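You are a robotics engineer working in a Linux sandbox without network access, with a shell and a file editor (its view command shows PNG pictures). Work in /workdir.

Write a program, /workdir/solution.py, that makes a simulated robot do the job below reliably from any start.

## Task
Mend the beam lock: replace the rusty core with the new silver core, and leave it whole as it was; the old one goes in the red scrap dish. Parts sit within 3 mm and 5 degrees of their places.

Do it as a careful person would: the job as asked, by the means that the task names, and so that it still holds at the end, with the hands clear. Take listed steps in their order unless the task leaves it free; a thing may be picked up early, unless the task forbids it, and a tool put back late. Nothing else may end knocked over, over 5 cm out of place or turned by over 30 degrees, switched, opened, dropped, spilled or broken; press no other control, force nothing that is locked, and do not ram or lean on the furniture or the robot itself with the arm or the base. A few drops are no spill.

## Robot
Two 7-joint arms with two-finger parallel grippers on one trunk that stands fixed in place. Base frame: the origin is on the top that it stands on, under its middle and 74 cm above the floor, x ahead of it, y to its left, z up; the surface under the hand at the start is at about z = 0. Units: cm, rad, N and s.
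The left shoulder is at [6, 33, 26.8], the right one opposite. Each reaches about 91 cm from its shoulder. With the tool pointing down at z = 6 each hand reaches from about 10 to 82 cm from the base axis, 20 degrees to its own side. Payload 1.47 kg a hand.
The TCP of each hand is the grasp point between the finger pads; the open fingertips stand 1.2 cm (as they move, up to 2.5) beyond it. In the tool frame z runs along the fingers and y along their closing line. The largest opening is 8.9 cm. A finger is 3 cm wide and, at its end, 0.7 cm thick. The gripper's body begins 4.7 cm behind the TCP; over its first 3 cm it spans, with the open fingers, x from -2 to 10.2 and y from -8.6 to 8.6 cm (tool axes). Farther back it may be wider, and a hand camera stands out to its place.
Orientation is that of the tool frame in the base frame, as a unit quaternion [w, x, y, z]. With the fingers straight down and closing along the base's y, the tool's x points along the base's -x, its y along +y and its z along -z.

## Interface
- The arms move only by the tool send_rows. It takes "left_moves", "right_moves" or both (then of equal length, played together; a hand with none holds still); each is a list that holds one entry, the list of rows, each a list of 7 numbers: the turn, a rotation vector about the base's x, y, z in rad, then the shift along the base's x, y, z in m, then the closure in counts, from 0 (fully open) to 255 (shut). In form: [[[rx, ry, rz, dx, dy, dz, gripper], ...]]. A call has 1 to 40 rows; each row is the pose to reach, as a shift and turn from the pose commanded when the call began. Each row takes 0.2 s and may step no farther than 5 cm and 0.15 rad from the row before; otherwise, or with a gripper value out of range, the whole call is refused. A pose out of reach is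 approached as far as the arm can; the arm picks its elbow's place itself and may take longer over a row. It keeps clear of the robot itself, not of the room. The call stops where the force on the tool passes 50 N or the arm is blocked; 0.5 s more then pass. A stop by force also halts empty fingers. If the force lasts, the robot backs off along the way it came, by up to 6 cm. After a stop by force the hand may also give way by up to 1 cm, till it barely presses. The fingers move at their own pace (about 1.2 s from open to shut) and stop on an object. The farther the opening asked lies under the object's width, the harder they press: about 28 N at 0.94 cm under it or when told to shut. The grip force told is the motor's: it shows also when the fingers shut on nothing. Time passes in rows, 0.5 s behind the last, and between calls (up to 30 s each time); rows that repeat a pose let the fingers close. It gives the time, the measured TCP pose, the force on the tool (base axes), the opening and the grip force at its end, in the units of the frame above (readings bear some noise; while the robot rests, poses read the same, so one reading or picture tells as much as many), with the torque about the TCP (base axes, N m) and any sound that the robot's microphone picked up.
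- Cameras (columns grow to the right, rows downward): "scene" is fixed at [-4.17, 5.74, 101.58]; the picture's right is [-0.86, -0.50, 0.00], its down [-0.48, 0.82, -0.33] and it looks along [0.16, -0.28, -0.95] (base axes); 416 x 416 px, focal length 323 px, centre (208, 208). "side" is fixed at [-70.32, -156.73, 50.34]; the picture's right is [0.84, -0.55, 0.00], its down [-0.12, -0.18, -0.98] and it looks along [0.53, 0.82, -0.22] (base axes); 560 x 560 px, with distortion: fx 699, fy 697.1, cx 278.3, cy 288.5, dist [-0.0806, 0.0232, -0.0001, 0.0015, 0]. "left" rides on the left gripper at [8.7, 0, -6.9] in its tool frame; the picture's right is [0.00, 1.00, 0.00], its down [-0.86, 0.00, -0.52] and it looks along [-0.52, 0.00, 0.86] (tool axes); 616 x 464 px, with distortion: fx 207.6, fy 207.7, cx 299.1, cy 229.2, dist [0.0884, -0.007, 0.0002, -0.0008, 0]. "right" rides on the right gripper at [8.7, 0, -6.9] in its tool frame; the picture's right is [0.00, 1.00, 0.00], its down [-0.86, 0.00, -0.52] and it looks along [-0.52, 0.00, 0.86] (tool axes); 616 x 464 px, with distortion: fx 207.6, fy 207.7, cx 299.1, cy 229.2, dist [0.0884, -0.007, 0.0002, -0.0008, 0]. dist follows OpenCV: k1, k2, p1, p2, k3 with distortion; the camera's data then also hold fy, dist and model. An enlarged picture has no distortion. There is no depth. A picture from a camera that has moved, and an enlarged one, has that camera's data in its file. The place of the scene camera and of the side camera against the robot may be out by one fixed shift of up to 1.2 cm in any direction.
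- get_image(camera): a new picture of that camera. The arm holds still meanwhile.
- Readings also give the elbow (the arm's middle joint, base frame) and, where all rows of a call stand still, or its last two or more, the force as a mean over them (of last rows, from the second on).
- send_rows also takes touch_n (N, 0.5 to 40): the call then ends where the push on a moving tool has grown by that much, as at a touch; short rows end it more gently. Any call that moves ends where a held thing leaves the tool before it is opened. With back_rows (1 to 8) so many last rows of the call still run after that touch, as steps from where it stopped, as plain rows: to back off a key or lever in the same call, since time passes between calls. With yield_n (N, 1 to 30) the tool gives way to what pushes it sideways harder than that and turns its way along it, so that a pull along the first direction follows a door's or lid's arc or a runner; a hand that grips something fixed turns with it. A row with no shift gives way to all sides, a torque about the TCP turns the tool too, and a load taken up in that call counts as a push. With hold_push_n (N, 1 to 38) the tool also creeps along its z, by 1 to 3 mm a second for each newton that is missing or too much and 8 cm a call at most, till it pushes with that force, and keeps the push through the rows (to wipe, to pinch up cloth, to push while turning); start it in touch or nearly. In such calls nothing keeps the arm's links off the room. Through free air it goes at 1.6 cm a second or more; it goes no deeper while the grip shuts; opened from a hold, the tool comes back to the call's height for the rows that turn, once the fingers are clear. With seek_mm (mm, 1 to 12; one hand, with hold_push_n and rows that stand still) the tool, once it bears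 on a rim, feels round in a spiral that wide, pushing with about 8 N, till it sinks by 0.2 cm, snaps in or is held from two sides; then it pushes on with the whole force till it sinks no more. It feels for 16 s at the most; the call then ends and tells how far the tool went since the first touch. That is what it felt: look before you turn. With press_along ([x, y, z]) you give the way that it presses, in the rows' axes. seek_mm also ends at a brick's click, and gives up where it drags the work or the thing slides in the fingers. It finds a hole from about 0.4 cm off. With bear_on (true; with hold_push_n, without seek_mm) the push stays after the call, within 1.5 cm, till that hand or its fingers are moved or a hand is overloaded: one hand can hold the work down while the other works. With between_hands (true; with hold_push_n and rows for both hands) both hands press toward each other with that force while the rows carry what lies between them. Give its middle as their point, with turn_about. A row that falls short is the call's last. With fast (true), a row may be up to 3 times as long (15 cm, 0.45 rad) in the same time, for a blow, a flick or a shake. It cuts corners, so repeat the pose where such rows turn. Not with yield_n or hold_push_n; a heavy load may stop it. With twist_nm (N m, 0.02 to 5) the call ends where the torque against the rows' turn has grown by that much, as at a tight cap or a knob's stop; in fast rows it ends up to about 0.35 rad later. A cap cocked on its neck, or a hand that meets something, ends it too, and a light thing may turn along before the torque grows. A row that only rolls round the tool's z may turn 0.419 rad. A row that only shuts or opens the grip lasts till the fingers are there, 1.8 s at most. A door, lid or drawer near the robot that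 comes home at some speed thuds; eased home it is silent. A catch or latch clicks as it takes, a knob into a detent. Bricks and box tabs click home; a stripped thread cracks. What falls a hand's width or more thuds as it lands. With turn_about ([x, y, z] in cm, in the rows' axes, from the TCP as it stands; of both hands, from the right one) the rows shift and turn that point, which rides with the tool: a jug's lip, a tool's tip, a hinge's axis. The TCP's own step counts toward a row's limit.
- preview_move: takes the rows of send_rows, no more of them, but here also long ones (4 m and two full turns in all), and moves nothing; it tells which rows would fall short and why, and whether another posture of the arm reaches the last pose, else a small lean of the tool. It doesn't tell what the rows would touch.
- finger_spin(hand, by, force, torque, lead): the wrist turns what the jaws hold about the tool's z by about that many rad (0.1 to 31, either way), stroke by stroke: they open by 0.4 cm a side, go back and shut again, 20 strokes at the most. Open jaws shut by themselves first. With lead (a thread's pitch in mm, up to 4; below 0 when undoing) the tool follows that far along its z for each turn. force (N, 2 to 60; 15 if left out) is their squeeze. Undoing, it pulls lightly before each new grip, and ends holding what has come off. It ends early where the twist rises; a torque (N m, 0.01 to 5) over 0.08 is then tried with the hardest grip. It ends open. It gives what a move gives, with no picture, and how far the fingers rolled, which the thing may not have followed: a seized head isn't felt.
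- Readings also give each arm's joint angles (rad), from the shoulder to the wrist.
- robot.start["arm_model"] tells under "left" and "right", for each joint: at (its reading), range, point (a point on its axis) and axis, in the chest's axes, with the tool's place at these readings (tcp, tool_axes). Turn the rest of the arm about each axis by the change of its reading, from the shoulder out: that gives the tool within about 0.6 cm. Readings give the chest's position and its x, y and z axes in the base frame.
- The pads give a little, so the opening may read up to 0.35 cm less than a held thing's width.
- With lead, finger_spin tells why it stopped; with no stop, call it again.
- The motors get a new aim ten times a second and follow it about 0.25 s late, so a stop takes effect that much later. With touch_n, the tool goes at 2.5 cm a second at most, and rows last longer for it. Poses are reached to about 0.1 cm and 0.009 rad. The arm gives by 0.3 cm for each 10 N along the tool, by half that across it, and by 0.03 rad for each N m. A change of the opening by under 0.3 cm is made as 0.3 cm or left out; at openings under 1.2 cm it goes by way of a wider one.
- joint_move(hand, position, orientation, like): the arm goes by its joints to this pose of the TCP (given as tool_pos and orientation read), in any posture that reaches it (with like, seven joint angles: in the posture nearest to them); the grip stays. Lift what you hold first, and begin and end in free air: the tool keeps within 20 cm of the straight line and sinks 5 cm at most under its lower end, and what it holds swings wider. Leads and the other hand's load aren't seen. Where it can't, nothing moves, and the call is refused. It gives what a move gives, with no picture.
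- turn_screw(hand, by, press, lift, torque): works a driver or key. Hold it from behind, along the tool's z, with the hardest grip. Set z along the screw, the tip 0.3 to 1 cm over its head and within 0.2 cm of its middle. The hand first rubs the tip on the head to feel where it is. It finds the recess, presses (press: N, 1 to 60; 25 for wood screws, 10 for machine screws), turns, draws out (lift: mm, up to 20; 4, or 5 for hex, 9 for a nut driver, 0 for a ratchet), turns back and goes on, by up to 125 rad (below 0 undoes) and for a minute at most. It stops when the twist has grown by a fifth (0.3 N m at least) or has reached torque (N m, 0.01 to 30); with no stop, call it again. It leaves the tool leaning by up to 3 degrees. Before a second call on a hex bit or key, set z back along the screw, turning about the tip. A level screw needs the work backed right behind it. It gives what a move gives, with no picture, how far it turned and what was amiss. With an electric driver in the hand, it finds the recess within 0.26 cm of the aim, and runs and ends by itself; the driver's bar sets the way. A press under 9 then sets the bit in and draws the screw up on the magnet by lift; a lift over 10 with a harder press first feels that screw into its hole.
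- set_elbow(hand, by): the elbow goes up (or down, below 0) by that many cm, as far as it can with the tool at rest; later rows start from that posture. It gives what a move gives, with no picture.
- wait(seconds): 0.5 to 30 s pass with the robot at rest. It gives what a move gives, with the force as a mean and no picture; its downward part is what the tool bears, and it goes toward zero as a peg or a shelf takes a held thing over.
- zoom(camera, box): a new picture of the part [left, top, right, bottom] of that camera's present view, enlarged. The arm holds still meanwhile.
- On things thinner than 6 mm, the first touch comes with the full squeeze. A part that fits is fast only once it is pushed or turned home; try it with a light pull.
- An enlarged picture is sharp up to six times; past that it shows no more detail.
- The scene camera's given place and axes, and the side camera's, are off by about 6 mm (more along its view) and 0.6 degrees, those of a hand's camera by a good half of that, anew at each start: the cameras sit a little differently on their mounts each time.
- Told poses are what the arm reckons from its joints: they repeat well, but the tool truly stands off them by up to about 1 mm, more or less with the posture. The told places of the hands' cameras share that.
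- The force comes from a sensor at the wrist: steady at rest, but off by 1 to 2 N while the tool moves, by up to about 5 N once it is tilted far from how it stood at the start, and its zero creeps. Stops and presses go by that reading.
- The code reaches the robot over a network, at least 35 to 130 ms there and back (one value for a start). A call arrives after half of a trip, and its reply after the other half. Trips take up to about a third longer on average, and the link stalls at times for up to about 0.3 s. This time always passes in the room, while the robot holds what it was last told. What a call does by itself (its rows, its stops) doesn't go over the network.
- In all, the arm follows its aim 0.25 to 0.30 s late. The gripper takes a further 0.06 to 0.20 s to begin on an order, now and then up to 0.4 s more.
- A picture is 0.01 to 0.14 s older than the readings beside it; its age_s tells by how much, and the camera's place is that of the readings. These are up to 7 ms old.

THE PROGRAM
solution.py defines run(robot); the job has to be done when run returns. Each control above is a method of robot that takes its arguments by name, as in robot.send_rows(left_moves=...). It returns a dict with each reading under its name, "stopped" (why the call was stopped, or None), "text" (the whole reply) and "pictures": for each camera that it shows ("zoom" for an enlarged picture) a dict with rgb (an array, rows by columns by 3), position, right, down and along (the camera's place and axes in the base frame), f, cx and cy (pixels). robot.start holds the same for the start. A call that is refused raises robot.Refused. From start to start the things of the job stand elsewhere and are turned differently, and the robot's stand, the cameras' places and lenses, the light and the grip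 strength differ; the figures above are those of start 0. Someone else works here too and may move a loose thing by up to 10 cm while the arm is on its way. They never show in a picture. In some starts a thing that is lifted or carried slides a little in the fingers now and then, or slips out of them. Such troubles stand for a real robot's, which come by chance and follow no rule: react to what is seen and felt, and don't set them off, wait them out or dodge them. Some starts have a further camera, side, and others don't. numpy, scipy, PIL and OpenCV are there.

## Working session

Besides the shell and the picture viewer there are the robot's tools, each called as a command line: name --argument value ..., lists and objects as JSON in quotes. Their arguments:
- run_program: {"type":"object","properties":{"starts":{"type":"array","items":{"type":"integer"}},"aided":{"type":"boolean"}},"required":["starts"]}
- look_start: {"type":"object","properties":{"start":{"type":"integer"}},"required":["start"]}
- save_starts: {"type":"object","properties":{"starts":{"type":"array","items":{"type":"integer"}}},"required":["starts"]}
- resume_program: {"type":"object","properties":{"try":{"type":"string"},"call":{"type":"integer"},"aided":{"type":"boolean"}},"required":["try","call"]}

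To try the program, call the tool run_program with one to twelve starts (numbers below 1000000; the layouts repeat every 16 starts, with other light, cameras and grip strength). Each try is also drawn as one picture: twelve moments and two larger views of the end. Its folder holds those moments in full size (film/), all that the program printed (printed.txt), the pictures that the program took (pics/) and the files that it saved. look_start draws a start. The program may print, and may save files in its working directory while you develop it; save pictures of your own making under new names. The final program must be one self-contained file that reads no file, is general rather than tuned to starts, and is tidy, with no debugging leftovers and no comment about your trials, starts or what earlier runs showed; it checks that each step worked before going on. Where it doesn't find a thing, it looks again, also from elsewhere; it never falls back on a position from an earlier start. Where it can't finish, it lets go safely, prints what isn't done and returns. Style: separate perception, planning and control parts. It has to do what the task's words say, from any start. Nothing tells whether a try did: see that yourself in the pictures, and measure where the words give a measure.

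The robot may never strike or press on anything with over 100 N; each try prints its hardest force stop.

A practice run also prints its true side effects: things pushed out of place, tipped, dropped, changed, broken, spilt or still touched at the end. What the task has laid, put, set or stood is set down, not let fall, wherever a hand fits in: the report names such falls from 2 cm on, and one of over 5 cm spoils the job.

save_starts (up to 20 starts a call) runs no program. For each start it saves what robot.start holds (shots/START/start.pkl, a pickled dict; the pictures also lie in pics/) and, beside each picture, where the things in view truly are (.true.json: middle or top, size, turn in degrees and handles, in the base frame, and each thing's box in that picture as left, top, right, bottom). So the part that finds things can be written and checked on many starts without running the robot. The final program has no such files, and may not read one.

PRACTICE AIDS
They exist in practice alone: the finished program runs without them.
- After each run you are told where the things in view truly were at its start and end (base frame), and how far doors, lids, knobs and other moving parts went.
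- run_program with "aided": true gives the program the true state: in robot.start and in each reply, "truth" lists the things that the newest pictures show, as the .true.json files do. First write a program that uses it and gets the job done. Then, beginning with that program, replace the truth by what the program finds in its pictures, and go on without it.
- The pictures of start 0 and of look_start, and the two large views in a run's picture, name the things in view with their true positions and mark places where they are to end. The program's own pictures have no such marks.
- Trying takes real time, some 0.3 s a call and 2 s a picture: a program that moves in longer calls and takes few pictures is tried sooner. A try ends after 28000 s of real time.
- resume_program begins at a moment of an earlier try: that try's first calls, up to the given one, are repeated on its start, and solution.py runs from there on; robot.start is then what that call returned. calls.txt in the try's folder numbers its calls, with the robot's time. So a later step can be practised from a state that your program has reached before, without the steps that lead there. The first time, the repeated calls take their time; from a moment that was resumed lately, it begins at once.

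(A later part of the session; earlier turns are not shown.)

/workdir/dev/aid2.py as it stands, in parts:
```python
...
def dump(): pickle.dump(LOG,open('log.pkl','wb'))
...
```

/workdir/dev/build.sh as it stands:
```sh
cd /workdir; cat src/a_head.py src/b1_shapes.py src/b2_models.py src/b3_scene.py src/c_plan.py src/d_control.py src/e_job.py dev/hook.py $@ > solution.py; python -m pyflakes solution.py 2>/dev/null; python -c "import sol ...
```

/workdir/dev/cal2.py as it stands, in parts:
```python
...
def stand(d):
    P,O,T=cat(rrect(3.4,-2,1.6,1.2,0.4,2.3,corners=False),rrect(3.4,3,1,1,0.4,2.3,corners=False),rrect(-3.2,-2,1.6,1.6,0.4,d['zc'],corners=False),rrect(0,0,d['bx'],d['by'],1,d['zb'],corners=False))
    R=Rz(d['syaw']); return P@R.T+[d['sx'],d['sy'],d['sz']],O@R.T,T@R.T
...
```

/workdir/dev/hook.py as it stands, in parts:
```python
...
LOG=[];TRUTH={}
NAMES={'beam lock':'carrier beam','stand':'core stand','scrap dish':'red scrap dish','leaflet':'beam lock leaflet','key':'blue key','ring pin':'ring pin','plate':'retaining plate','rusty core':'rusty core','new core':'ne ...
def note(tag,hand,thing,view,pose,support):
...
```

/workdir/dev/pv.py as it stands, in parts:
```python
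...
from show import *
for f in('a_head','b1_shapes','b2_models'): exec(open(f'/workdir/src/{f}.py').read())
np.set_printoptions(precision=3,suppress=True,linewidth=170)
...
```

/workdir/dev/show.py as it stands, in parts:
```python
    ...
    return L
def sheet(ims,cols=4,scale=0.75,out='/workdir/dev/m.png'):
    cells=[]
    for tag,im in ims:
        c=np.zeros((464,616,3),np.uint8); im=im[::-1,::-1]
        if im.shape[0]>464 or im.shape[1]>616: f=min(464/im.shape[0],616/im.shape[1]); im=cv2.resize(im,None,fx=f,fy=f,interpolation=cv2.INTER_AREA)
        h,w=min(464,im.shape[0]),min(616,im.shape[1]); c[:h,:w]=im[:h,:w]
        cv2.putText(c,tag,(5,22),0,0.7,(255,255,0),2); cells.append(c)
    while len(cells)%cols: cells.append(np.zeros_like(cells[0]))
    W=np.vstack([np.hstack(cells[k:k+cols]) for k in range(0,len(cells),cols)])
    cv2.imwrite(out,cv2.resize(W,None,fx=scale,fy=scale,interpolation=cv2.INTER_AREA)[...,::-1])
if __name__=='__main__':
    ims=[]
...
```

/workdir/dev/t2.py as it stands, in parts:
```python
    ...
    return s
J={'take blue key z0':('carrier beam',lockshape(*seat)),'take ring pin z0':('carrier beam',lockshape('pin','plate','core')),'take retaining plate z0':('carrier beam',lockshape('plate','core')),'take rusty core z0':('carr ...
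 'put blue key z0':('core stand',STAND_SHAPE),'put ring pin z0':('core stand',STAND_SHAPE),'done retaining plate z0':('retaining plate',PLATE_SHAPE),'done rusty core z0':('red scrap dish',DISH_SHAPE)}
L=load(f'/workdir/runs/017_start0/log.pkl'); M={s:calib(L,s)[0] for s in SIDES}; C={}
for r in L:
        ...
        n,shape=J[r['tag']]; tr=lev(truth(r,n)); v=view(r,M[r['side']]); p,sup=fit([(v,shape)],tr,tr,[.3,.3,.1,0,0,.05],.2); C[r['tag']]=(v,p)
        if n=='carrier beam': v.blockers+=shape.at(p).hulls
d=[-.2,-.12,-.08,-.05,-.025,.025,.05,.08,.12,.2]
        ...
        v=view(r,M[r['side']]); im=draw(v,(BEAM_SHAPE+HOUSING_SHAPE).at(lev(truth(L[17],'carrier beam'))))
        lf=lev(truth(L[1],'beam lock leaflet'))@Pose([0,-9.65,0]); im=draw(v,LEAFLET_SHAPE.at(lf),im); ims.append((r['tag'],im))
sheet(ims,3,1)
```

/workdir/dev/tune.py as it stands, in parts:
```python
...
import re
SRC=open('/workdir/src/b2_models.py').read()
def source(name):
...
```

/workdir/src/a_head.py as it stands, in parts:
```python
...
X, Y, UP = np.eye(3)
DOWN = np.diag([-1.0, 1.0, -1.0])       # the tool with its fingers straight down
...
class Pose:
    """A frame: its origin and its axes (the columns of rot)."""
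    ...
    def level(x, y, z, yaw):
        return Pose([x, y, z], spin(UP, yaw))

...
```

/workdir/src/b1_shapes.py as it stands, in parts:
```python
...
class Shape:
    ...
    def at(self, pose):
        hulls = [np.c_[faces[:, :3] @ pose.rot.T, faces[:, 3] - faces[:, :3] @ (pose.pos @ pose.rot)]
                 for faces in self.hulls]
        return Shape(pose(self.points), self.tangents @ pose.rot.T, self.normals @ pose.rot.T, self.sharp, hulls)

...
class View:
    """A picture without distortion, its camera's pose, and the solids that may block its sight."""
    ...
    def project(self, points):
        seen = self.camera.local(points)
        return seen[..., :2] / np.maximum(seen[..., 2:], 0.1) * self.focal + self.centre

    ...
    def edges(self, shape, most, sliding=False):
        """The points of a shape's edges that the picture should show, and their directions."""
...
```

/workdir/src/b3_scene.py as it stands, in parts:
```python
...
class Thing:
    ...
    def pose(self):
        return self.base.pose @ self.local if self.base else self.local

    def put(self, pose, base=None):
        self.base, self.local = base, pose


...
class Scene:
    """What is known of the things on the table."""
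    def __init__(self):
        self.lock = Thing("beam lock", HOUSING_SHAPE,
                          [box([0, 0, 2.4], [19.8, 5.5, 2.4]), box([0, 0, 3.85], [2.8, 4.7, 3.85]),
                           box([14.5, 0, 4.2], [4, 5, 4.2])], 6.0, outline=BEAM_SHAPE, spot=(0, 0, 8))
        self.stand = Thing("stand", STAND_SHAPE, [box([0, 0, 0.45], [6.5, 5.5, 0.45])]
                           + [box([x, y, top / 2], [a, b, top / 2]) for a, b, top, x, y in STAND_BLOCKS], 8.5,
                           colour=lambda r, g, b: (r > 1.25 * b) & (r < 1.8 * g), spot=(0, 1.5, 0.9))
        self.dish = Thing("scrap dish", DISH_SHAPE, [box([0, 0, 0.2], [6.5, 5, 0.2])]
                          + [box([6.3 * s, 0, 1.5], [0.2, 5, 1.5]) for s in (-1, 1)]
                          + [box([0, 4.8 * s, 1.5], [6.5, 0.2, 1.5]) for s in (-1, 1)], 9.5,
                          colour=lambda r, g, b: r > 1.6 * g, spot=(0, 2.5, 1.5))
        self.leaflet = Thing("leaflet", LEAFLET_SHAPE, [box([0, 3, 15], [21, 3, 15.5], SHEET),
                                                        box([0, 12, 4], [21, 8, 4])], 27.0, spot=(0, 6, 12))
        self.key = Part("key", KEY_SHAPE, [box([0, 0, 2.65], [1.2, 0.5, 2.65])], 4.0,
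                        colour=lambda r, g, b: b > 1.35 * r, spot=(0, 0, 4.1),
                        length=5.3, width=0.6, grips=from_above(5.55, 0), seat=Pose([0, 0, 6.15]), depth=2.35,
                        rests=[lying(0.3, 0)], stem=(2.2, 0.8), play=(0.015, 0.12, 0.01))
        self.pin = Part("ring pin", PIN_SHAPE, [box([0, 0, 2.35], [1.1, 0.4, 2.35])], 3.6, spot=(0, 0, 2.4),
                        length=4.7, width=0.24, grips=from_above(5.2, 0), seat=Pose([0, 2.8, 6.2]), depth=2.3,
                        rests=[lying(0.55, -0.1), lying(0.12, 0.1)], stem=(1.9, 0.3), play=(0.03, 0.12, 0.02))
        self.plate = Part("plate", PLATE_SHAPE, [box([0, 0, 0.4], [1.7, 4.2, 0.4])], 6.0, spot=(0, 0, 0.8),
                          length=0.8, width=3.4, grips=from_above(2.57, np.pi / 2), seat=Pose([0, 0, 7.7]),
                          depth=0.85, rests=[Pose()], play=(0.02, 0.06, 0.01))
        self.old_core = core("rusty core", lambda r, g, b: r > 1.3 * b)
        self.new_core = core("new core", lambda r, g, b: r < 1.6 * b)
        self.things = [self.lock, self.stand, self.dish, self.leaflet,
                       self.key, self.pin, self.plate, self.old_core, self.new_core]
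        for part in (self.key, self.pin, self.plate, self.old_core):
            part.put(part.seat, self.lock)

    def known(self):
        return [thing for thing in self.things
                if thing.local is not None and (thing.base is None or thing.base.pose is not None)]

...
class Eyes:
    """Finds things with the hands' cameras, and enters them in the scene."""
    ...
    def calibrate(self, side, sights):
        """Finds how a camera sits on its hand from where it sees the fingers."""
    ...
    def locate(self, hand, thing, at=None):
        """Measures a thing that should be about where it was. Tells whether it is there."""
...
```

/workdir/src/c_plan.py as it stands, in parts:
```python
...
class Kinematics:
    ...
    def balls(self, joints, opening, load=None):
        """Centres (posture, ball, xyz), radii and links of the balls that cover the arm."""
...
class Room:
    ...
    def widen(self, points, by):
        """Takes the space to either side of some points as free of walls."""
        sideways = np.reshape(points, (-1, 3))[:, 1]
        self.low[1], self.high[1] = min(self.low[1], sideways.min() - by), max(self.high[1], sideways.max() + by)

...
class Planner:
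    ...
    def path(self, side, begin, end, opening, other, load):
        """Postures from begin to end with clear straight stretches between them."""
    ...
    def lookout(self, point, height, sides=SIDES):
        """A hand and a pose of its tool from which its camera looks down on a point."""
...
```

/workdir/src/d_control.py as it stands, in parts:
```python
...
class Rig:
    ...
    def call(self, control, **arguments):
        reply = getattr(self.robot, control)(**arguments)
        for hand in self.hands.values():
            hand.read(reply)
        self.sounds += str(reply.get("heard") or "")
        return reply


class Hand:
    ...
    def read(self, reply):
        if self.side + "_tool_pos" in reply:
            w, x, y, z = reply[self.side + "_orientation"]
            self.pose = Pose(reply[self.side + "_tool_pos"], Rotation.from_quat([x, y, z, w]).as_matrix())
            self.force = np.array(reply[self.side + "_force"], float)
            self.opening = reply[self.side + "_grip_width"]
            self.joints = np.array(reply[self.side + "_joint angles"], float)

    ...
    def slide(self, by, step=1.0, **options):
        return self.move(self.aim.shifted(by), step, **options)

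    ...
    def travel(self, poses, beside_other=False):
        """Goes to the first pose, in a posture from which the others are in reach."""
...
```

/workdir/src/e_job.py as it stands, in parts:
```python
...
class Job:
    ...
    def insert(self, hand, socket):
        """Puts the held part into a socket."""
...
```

```bash
cd /workdir; cat dev/show.py; cat dev/tune.py; cat dev/t2.py | head -60
cat > dev/lv.py <<'EOF'
import sys,time,pickle,glob; sys.path.insert(0,'/workdir/dev')
for f in('a_head','b1_shapes','b2_models','b3_scene','c_plan'): exec(open(f'/workdir/src/{f}.py').read())
np.set_printoptions(precision=2,suppress=True,linewidth=170)
def log(*a): pass
def note(*a): pass
NAMES={'beam lock':'carrier beam','stand':'core stand','scrap dish':'red scrap dish','leaflet':'beam lock leaflet','key':'blue key','ring pin':'ring pin','plate':'retaining plate','rusty core':'rusty core','new core':'new silver core'}
def load(run,start=None):
    d=sorted(glob.glob(f'/workdir/runs/{run:03d}_start{"*" if start is None else start}'))[0]
    return pickle.load(open(d+'/log.pkl','rb'))
def view(r): return View({'rgb':cv2.imdecode(r['png'],1),'f':r['f'],'cx':r['centre'][0],'cy':r['centre'][1]},Pose(*r['camera']),r['blockers'])
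def draw(v,shape,im=None,col=(255,0,0),n=3000):
    im=v.rgb.copy() if im is None else im
    for x in v.project(v.edges(shape,n)[0]): im[int(round(x[1])),int(round(x[0]))]=col
    return im
def shape_of(r):
    sc=Scene(); t=next(t for t in sc.things if t.name==r['name'])
    return sum((p.shape.at(p.seat) for p in sc.things if p.name in r['fitted']),t.shape)
def sheet(items,cols=3,w=616,out='/workdir/dev/m.png'):
    ims=[]
    for t,im in items:
        im=cv2.resize(im,(w,int(w*464/616)),interpolation=cv2.INTER_AREA if w<im.shape[1] else cv2.INTER_CUBIC).copy(); cv2.putText(im,t,(4,16),0,0.55,(255,255,0),1); ims.append(im)
    while len(ims)%cols: ims.append(np.zeros_like(ims[0]))
    cv2.imwrite(out,np.vstack([np.hstack(ims[i:i+cols]) for i in range(0,len(ims),cols)])[...,::-1])
def pic(L,i,over=True):
    r=L[i]; v=view(r)
    return f"{i} {r['tag']} {r['name']} {r['support']:.2f}",draw(v,shape_of(r).at(Pose(*r['pose']))) if over and r['pose'] is not None else v.rgb
if __name__=='__main__':
    run,start=sys.argv[1].split(':'); L=load(int(run),int(start))
    items=[pic(L,int(a.rstrip('n')),not a.endswith('n')) for a in sys.argv[2:]]
    sheet(items,min(3,len(items)) if len(items)!=4 else 2)
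EOF
python dev/lv.py 18:0 15 33 22 23 27 30
```

```text
import sys,pickle,numpy as np,cv2,glob
def load(path):
    L=pickle.load(open(path,'rb'))
    for r in L: r['pic']['rgb']=cv2.imdecode(r['pic']['rgb'],1)
    return L
def sheet(ims,cols=4,scale=0.75,out='/workdir/dev/m.png'):
    cells=[]
    for tag,im in ims:
        c=np.zeros((464,616,3),np.uint8); im=im[::-1,::-1]
        if im.shape[0]>464 or im.shape[1]>616: f=min(464/im.shape[0],616/im.shape[1]); im=cv2.resize(im,None,fx=f,fy=f,interpolation=cv2.INTER_AREA)
        h,w=min(464,im.shape[0]),min(616,im.shape[1]); c[:h,:w]=im[:h,:w]
        cv2.putText(c,tag,(5,22),0,0.7,(255,255,0),2); cells.append(c)
    while len(cells)%cols: cells.append(np.zeros_like(cells[0]))
    W=np.vstack([np.hstack(cells[k:k+cols]) for k in range(0,len(cells),cols)])
    cv2.imwrite(out,cv2.resize(W,None,fx=scale,fy=scale,interpolation=cv2.INTER_AREA)[...,::-1])
if __name__=='__main__':
    ims=[]
    for p in sorted(glob.glob(f'/workdir/runs/{sys.argv[1]}/log.pkl')):
        for i,r in enumerate(load(p)):
            if any(r['tag'].startswith(a) or a==str(i) for a in sys.argv[4:]): ims.append((f"{p.split('/')[-2][9:]}:{i} {r['tag']}",r['pic']['rgb']))
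    sheet(ims,int(sys.argv[2]),float(sys.argv[3]))
from pv import *
import re
SRC=open('/workdir/src/b2_models.py').read()
def source(name):
    m=re.search(r'^'+name+r' = (.*?)\n\n',SRC,re.S|re.M); return m.group(1)
def support(v,shape,sig):
    p,t=v.edges(shape,1500)
    if len(p)<8: return 0
    miss,clear=v.nearest_edges(v.project(p),v.across(p,t),sig*1.5); return (clear*np.exp(-.5*(miss/sig)**2)).mean()
def tune(name,cases,deltas,sig=1.5,skip=()):
    """cases: (view, pose)"""
    src=source(name); lits=[m for m in re.finditer(r'(?<![\w.])\d+\.\d+',src) if 'spacing' not in src[max(0,m.start()-9):m.start()]]
    base=np.mean([support(v,eval(src).at(p),sig) for v,p in cases]); print(name,'base',round(base,3))
    for m in lits:
        x=float(m.group()); sc=[]
        for d in deltas:
            try: sh=eval(src[:m.start()]+repr(round(x+d,3))+src[m.end():]); sc.append(np.mean([support(v,sh.at(p),sig) for v,p in cases]))
            except Exception: sc.append(0)
        k=np.argmax(sc)
        if sc[k]>base+0.004: print('  ',src[max(0,m.start()-22):m.start()].replace('\n',' ')+'['+m.group()+']'+src[m.end():m.end()+8].replace('\n',' '),'->',round(x+deltas[k],3),'+%.3f'%(sc[k]-base))
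from tune import *
seat=dict(key=KEY_SHAPE.at(Pose([0,0,6.15])),pin=PIN_SHAPE.at(Pose([0,2.8,6.2])),plate=PLATE_SHAPE.at(Pose([0,0,7.7])),core=CORE_SHAPE.at(Pose([0,0,5.3])))
def lockshape(*n):
    s=HOUSING_SHAPE
    for k in n: s=s+seat[k]
    return s
J={'take blue key z0':('carrier beam',lockshape(*seat)),'take ring pin z0':('carrier beam',lockshape('pin','plate','core')),'take retaining plate z0':('carrier beam',lockshape('plate','core')),'take rusty core z0':('carrier beam',lockshape('core')),
 'put blue key z0':('core stand',STAND_SHAPE),'put ring pin z0':('core stand',STAND_SHAPE),'done retaining plate z0':('retaining plate',PLATE_SHAPE),'done rusty core z0':('red scrap dish',DISH_SHAPE)}
L=load(f'/workdir/runs/017_start0/log.pkl'); M={s:calib(L,s)[0] for s in SIDES}; C={}
for r in L:
    if r['tag'] in J:
        n,shape=J[r['tag']]; tr=lev(truth(r,n)); v=view(r,M[r['side']]); p,sup=fit([(v,shape)],tr,tr,[.3,.3,.1,0,0,.05],.2); C[r['tag']]=(v,p)
        if n=='carrier beam': v.blockers+=shape.at(p).hulls
d=[-.2,-.12,-.08,-.05,-.025,.025,.05,.08,.12,.2]
lk=[C[k] for k in C if k.startswith('take')]
for v,p in lk: v.blockers=v.blockers[:10]+v.blockers[10+len(HOUSING_SHAPE.hulls):]
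tune('HOUSING_SHAPE',lk,d)
tune('PLATE_SHAPE',[(v,p@Pose([0,0,7.7])) for v,p in lk[:3]]+[C['done retaining plate z0']],d)
tune('STAND_SHAPE',[C['put blue key z0'],C['put ring pin z0']],d)
tune('DISH_SHAPE',[C['done rusty core z0']],d)
ims=[]
for r in L:
    if r['tag'] in('survey full','take retaining plate full','take blue key full'):
        v=view(r,M[r['side']]); im=draw(v,(BEAM_SHAPE+HOUSING_SHAPE).at(lev(truth(L[17],'carrier beam'))))
        lf=lev(truth(L[1],'beam lock leaflet'))@Pose([0,-9.65,0]); im=draw(v,LEAFLET_SHAPE.at(lf),im); ims.append((r['tag'],im))
sheet(ims,3,1)
```

View /workdir/dev/m.png

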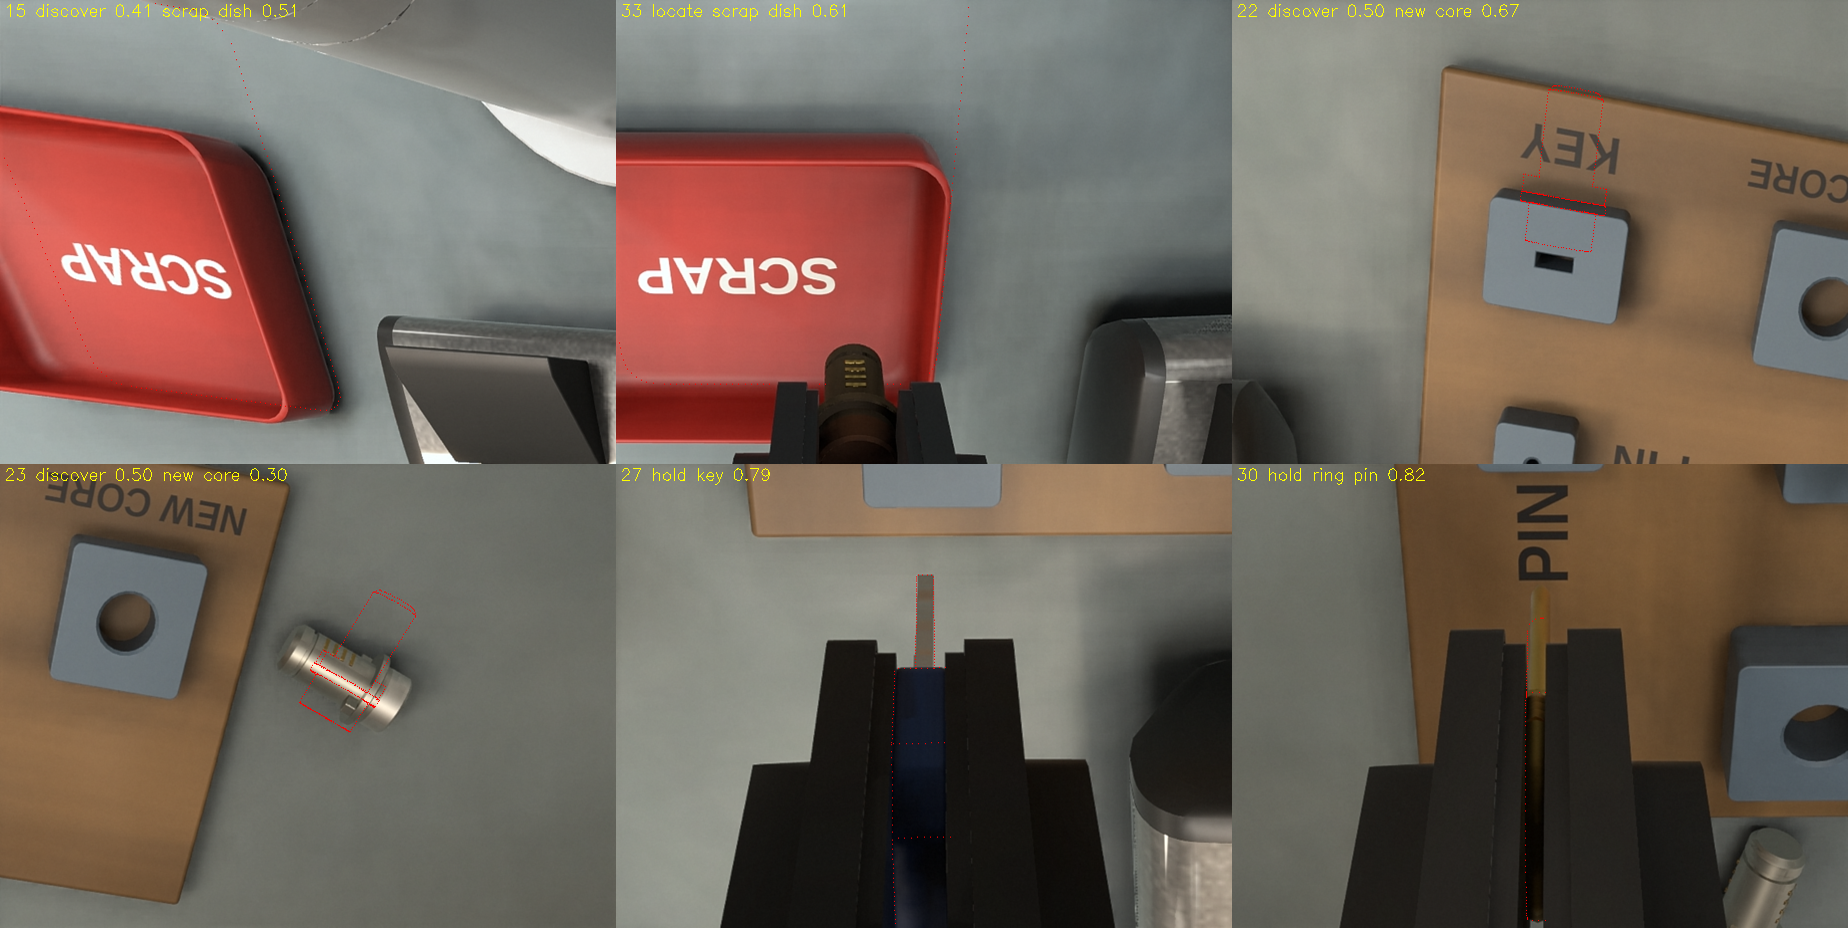

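```bash
cd /workdir; cat > dev/hook.py <<'EOF'


import pickle,time
np.set_printoptions(precision=2,suppress=True,linewidth=160)
OUT=open('log.txt','w')
def log(*a): print(*[round(float(x),2) if isinstance(x,(float,np.floating)) else x for x in a],file=OUT,flush=True)
LOG=[];TRUTH={};CALLS=[0]
NAMES={'beam lock':'carrier beam','stand':'core stand','scrap dish':'red scrap dish','leaflet':'beam lock leaflet','key':'blue key','ring pin':'ring pin','plate':'retaining plate','rusty core':'rusty core','new core':'new silver core'}
def pp(p): return None if p is None else (p.pos,p.rot)
def note(tag,hand,thing,view,pose,support):
    t=TRUTH.get(NAMES[thing.name]); e=''
    if t and pose is not None:
        c=pose([0,0,thing.length/2]) if isinstance(thing,Part) else pose([0,9.65,0]) if thing.name=='leaflet' else pose.pos
        e=f"err {(c-t['centre'])[:3 if isinstance(thing,Part) else 2]} yaw {(np.degrees(pose.yaw)-t['yaw']+180)%360-180:.1f} tilt {np.degrees(np.arccos(min(1,pose.rot[2,2]))):.1f}/{t['tilt']}"
    log(f'   [{view.index}]',tag,hand.side[0],thing.name,support,e)
    LOG[view.index]['notes'].append(dict(tag=tag,name=thing.name,pose=pp(pose),support=support,fitted=[p.name for p in JOB[0].scene.things if p.base is thing is JOB[0].scene.lock]))
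_view=Eyes.view
def view(s,hand,point,radius,subjects=()):
    v=_view(s,hand,point,radius,subjects); v.index=len(LOG); known=s.scene.known()
    LOG.append(dict(side=hand.side,png=cv2.imencode('.png',v.rgb)[1],f=v.focal,centre=v.centre,camera=pp(v.camera),point=np.array(point),radius=radius,subjects=[t.name for t in subjects],
      scene={t.name:(pp(t.local),t.base and (getattr(t.base,'name',None) or t.base.side)) for t in known},hands={h.side:(pp(h.pose),h.opening,h.joints) for h in (hand,hand.other)},truth=dict(TRUTH),notes=[],call=CALLS[0]))
    return v
Eyes.view=view
JOB=[]
_init=Job.__init__
def init(s,robot): _init(s,robot); JOB.append(s)
Job.__init__=init
class Spy:
    def __init__(s,r): s._r=r; s.start=r.start; s.Refused=r.Refused
    def __getattr__(s,n):
        def f(**k):
            CALLS[0]+=1
            o=getattr(s._r,n)(**k)
            for t in o.get('truth') or []: TRUTH[t['name']]=t
            return o
        return f
_run=run
def run(robot):
    try: _run(Spy(robot))
    finally:
        pickle.dump(LOG,open('log.pkl','wb')); OUT.close()
        print(''.join(l for l in open('log.txt') if 'TROUBLE' in l)[:600],'cpu',round(time.process_time()))
EOF
cat > dev/col.py <<'EOF'
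def lev(name,z=0):
    t=TRUTH[NAMES[name]]; return Pose.level(*t['centre'][:2],z,np.radians(t['yaw']))
def collect(s):
    sc=s.scene
    for hand in s.hands.values():
        s.room.widen(hand.arm.balls(hand.joints, hand.opening)[0], 5)
        if hand.pose.pos[2] < s.SURVEY_HEIGHT: hand.slide((s.SURVEY_HEIGHT - hand.pose.pos[2]) * UP, 3)
    for x,y in [(25,-12),(25,12)]:
        hand=s.hands['left' if y>0 else 'right']
        hand.travel([Pose([x,y,s.SURVEY_HEIGHT],DOWN)]); s.calibrate(hand)
        s.eyes.view(hand,np.array([x,y,0]),48)
    s.rig.call('get_image',camera='scene')
    for t in (sc.lock,sc.stand,sc.dish): t.put(lev(t.name))
    sc.leaflet.put(lev('leaflet')@Pose([0,-9.65,0])); s.room.widen(sc.lock.pose.pos,60)
    side,tool=s.planner.lookout(sc.dish.pose.pos,26); hand=s.hands[side]; hand.travel([tool]); s.eyes.view(hand,sc.dish.pose.pos,14,[sc.dish])
    c=np.array(TRUTH['new silver core']['centre'])
    side,tool=s.planner.lookout(sc.stand.pose.pos,26); hand=s.hands[side]; hand.travel([tool])
    s.eyes.locate(hand,sc.stand)
    s.eyes.view(hand,sc.stand.pose.pos,16); s.eyes.view(hand,c,4.2)
    side,tool=s.planner.lookout(c,9,[side]); hand.travel([tool]); s.eyes.view(hand,c,3)
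    s.eyes.view(hand,sc.stand.pose.pos,9)
Job.steps=lambda s:[('collect',lambda:collect(s))]
Job.ATTEMPTS=1
EOF
sh dev/build.sh dev/col.py
```

```text
(no output)
```

run_program --starts '[160,161,162,163,164,165,166,167]' --aided true

```text
start 160: the program ran to its end; ended at 99 s after 85 calls; force stops 0; side effects: none; picture: runs/019_start160/film.png
truly, at the start (base frame, cm): carrier beam middle [23.3, -23.7, 4.2], turned -94.0 degrees; new silver core middle [19.4, 15.7, 0.9], turned 140.0 degrees; retaining plate middle [23.3, -23.7, 8.1], turned -94.0 degrees; ring pin middle [26.1, -23.9, 8.5], turned -94.0 degrees; blue key middle [23.3, -23.7, 8.8], turned -94.0 degrees; rusty core middle [23.3, -23.7, 6.9], turned -94.0 degrees; scrap dish top [15.0, -55.0, 0.4], turned -97.0 degrees; beam lock leaflet middle [45.4, -29.0, 13.3], turned -102.0 degrees; red scrap dish middle [15.0, -55.0, 1.5], turned -97.0 degrees; core stand middle [19.2, 6.6, 1.2], turned -100.0 degrees
truly, at the end (base frame, cm): carrier beam middle [23.3, -23.7, 4.2], turned -94.0 degrees; new silver core middle [19.4, 15.7, 0.9], turned 140.0 degrees; retaining plate middle [23.3, -23.7, 8.1], turned -94.0 degrees; ring pin middle [26.1, -23.9, 8.5], turned -94.0 degrees; blue key middle [23.3, -23.7, 8.8], turned -94.0 degrees; rusty core middle [23.3, -23.7, 6.9], turned -94.0 degrees; scrap dish top [15.0, -55.0, 0.4], turned -97.0 degrees; core stand middle [19.2, 6.6, 1.2], turned -100.0 degrees; beam lock leaflet middle [45.4, -29.0, 13.3], turned -102.0 degrees
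 cpu 2

start 161: the program ran to its end; ended at 79 s after 75 calls; force stops 0; side effects: none; picture: runs/019_start161/film.png
truly, at the start (base frame, cm): carrier beam middle [20.5, 17.7, 4.2], turned -96.0 degrees; new silver core middle [25.8, 54.3, 0.9], turned -13.0 degrees; retaining plate middle [20.5, 17.7, 8.1], turned -96.0 degrees; ring pin middle [23.3, 17.4, 8.5], turned -96.0 degrees; blue key middle [20.5, 17.7, 8.8], turned -96.0 degrees; scrap dish top [12.8, -15.1, 0.4], turned -87.0 degrees; beam lock leaflet middle [41.9, 21.6, 13.3], turned -83.0 degrees; core stand middle [19.8, 46.5, 1.2], turned -88.0 degrees
truly, at the end (base frame, cm): carrier beam middle [20.5, 17.7, 4.2], turned -96.0 degrees; new silver core middle [25.8, 54.3, 0.9], turned -13.0 degrees; retaining plate middle [20.5, 17.7, 8.1], turned -96.0 degrees; ring pin middle [23.3, 17.4, 8.5], turned -96.0 degrees; blue key middle [20.5, 17.7, 8.8], turned -96.0 degrees; scrap dish top [12.8, -15.1, 0.4], turned -87.0 degrees; core stand middle [19.8, 46.5, 1.2], turned -88.0 degrees; beam lock leaflet middle [41.9, 21.6, 13.3], turned -83.0 degrees; green t-shirt middle [31.3, -44.7, 4.1], its own corners (two of the hem, then the upper outer ends) [[44.4, -44.8, 0.3], [29.7, -47.1, 0.2], [41.0, -34.2, 0.1], [39.8, -51.4, 0.1]], the middle of its top edge [18.3, -42.1, 0.8], 13% lying open
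 cpu 2

start 162: the program ran to its end; ended at 92 s after 83 calls; force stops 0; side effects: none; picture: runs/019_start162/film.png
truly, at the start (base frame, cm): carrier beam middle [21.2, -21.8, 4.2], turned -89.0 degrees; new silver core middle [19.9, 16.1, 0.8], turned 22.0 degrees; retaining plate middle [21.2, -21.8, 8.1], turned -89.0 degrees; ring pin middle [24.0, -21.8, 8.5], turned -89.0 degrees; blue key middle [21.2, -21.8, 8.8], turned -89.0 degrees; rusty core middle [21.2, -21.8, 6.9], turned -89.0 degrees; scrap dish top [18.3, -55.3, 0.4], turned -96.0 degrees; beam lock leaflet middle [44.5, -24.3, 13.3], turned -94.0 degrees; core stand middle [18.6, 7.4, 1.2], turned -81.0 degrees; red scrap dish middle [18.3, -55.3, 1.5], turned -96.0 degrees
truly, at the end (base frame, cm): carrier beam middle [21.2, -21.8, 4.2], turned -89.0 degrees; new silver core middle [19.9, 16.1, 0.8], turned 22.0 degrees; retaining plate middle [21.2, -21.8, 8.1], turned -89.0 degrees; ring pin middle [24.0, -21.8, 8.5], turned -89.0 degrees; blue key middle [21.2, -21.8, 8.8], turned -89.0 degrees; rusty core middle [21.2, -21.8, 6.9], turned -89.0 degrees; scrap dish top [18.3, -55.3, 0.4], turned -96.0 degrees; core stand middle [18.6, 7.4, 1.2], turned -81.0 degrees; beam lock leaflet middle [44.5, -24.3, 13.3], turned -94.0 degrees
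 cpu 3

start 163: the program ran to its end; ended at 85 s after 76 calls; force stops 0; side effects: none; picture: runs/019_start163/film.png
truly, at the start (base frame, cm): carrier beam middle [23.5, -13.8, 4.2], turned -81.0 degrees; new silver core middle [26.4, 28.1, 0.9], turned -83.0 degrees; retaining plate middle [23.5, -13.8, 8.1], turned -81.0 degrees; ring pin middle [26.3, -13.4, 8.5], turned -81.0 degrees; blue key middle [23.5, -13.8, 8.8], turned -81.0 degrees; rusty core middle [23.5, -13.8, 6.9], turned -81.0 degrees; scrap dish top [17.3, -47.2, 0.4], turned -112.0 degrees; beam lock leaflet middle [43.8, -11.5, 13.3], turned -88.0 degrees; green t-shirt middle [31.3, -74.7, 4.1], its own corners (two of the hem, then the upper outer ends) [[44.4, -74.8, 0.3], [29.7, -77.1, 0.2], [41.0, -64.2, 0.1], [39.8, -81.4, 0.1]], the middle of its top edge [18.3, -72.1, 0.8], 13% lying open; core stand middle [20.5, 18.2, 1.2], turned -114.0 degrees; red scrap dish middle [17.3, -47.2, 1.5], turned -112.0 degrees
truly, at the end (base frame, cm): carrier beam middle [23.5, -13.8, 4.2], turned -81.0 degrees; new silver core middle [26.4, 28.1, 0.9], turned -83.0 degrees; retaining plate middle [23.5, -13.8, 8.1], turned -81.0 degrees; ring pin middle [26.3, -13.4, 8.5], turned -81.0 degrees; blue key middle [23.5, -13.8, 8.8], turned -81.0 degrees; rusty core middle [23.5, -13.8, 6.9], turned -81.0 degrees; scrap dish top [17.3, -47.2, 0.4], turned -112.0 degrees; core stand middle [20.5, 18.2, 1.2], turned -114.0 degrees; beam lock leaflet middle [43.8, -11.5, 13.3], turned -88.0 degrees
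 cpu 3

start 164: the program ran to its end; ended at 85 s after 79 calls; force stops 0; side effects: none; picture: runs/019_start164/film.png
truly, at the start (base frame, cm): carrier beam middle [13.6, -2.7, 4.2], turned -84.0 degrees; new silver core middle [24.5, 26.8, 1.8], turned -15.0 degrees; retaining plate middle [13.6, -2.7, 8.1], turned -84.0 degrees; ring pin middle [16.4, -2.5, 8.5], turned -84.0 degrees; blue key middle [13.6, -2.7, 8.8], turned -84.0 degrees; rusty core middle [13.6, -2.7, 6.9], turned -84.0 degrees; scrap dish top [18.8, -36.3, 0.4], turned -77.0 degrees; beam lock leaflet middle [43.6, -1.8, 13.3], turned -75.0 degrees
truly, at the end (base frame, cm): carrier beam middle [13.6, -2.7, 4.2], turned -84.0 degrees; new silver core middle [24.5, 26.8, 1.8], turned -15.0 degrees; retaining plate middle [13.6, -2.7, 8.1], turned -84.0 degrees; ring pin middle [16.4, -2.5, 8.5], turned -84.0 degrees; blue key middle [13.6, -2.7, 8.8], turned -84.0 degrees; rusty core middle [13.6, -2.7, 6.9], turned -84.0 degrees; scrap dish top [18.8, -36.3, 0.4], turned -77.0 degrees; core stand middle [20.9, 28.7, 1.2], turned -95.0 degrees; beam lock leaflet middle [43.6, -1.8, 13.3], turned -75.0 degrees
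 cpu 3

start 165: the program ran to its end; ended at 70 s after 65 calls; force stops 0; side effects: none; picture: runs/019_start165/film.png
truly, at the start (base frame, cm): carrier beam middle [20.7, 15.1, 4.2], turned -97.0 degrees; new silver core middle [24.1, 49.7, 0.8], turned 11.0 degrees; retaining plate middle [20.7, 15.1, 8.1], turned -97.0 degrees; ring pin middle [23.5, 14.7, 8.5], turned -97.0 degrees; blue key middle [20.7, 15.1, 8.8], turned -97.0 degrees; scrap dish top [21.5, -17.4, 0.4], turned -59.0 degrees; beam lock leaflet middle [44.9, 20.6, 13.3], turned -91.0 degrees; core stand middle [17.6, 49.3, 1.2], turned -95.0 degrees; red scrap dish middle [21.5, -17.4, 1.5], turned -59.0 degrees
truly, at the end (base frame, cm): carrier beam middle [20.7, 15.1, 4.2], turned -97.0 degrees; new silver core middle [24.1, 49.7, 0.8], turned 11.0 degrees; retaining plate middle [20.7, 15.1, 8.1], turned -97.0 degrees; ring pin middle [23.5, 14.7, 8.5], turned -97.0 degrees; blue key middle [20.7, 15.1, 8.8], turned -97.0 degrees; scrap dish top [21.5, -17.4, 0.4], turned -59.0 degrees; core stand middle [17.6, 49.3, 1.2], turned -95.0 degrees; beam lock leaflet middle [44.9, 20.6, 13.3], turned -91.0 degrees; green t-shirt middle [31.3, -44.7, 4.1], its own corners (two of the hem, then the upper outer ends) [[44.4, -44.8, 0.3], [29.7, -47.1, 0.2], [40.9, -34.2, 0.1], [39.8, -51.4, 0.1]], the middle of its top edge [18.2, -42.1, 0.8], 13% lying open
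 cpu 2

start 166: the program ran to its end; ended at 88 s after 77 calls; force stops 0; side effects: none; picture: runs/019_start166/film.png
truly, at the start (base frame, cm): carrier beam middle [14.5, -4.4, 4.2], turned -96.0 degrees; new silver core middle [28.3, 28.3, 0.8], turned -41.0 degrees; retaining plate middle [14.5, -4.4, 8.1], turned -96.0 degrees; ring pin middle [17.3, -4.7, 8.5], turned -96.0 degrees; blue key middle [14.5, -4.4, 8.8], turned -96.0 degrees; rusty core middle [14.5, -4.4, 6.9], turned -96.0 degrees; scrap dish top [18.4, -35.0, 0.4], turned -100.0 degrees; beam lock leaflet middle [42.6, -7.1, 13.3], turned -93.0 degrees
truly, at the end (base frame, cm): carrier beam middle [14.5, -4.4, 4.2], turned -96.0 degrees; new silver core middle [28.3, 28.3, 0.8], turned -41.0 degrees; retaining plate middle [14.5, -4.4, 8.1], turned -96.0 degrees; ring pin middle [17.3, -4.7, 8.5], turned -96.0 degrees; blue key middle [14.5, -4.4, 8.8], turned -96.0 degrees; rusty core middle [14.5, -4.4, 6.9], turned -96.0 degrees; scrap dish top [18.4, -35.0, 0.4], turned -100.0 degrees; core stand middle [21.4, 27.9, 1.2], turned -99.0 degrees; beam lock leaflet middle [42.6, -7.1, 13.3], turned -93.0 degrees
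 cpu 2

start 167: the program ran to its end; ended at 86 s after 78 calls; force stops 0; side effects: none; picture: runs/019_start167/film.png
truly, at the start (base frame, cm): carrier beam middle [23.0, -14.8, 4.2], turned -90.0 degrees; new silver core middle [19.4, 20.5, 1.8], turned -18.0 degrees; retaining plate middle [23.0, -14.8, 8.1], turned -90.0 degrees; ring pin middle [25.8, -14.8, 8.5], turned -90.0 degrees; blue key middle [23.0, -14.8, 8.8], turned -90.0 degrees; rusty core middle [23.0, -14.8, 6.9], turned -90.0 degrees; scrap dish top [17.1, -46.2, 0.4], turned -80.0 degrees; beam lock leaflet middle [45.7, -17.7, 13.3], turned -94.0 degrees; red scrap dish middle [17.1, -46.2, 1.5], turned -80.0 degrees; green t-shirt middle [31.3, -74.7, 4.1], its own corners (two of the hem, then the upper outer ends) [[44.4, -74.8, 0.3], [29.7, -77.1, 0.2], [41.0, -64.2, 0.1], [39.8, -81.4, 0.1]], the middle of its top edge [18.3, -72.1, 0.8], 13% lying open; core stand middle [17.3, 14.6, 1.2], turned -86.0 degrees
truly, at the end (base frame, cm): carrier beam middle [23.0, -14.8, 4.2], turned -90.0 degrees; new silver core middle [19.4, 20.5, 1.8], turned -18.0 degrees; retaining plate middle [23.0, -14.8, 8.1], turned -90.0 degrees; ring pin middle [25.8, -14.8, 8.5], turned -90.0 degrees; blue key middle [23.0, -14.8, 8.8], turned -90.0 degrees; rusty core middle [23.0, -14.8, 6.9], turned -90.0 degrees; scrap dish top [17.1, -46.2, 0.4], turned -80.0 degrees; core stand middle [17.3, 14.6, 1.2], turned -86.0 degrees
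 cpu 3
```

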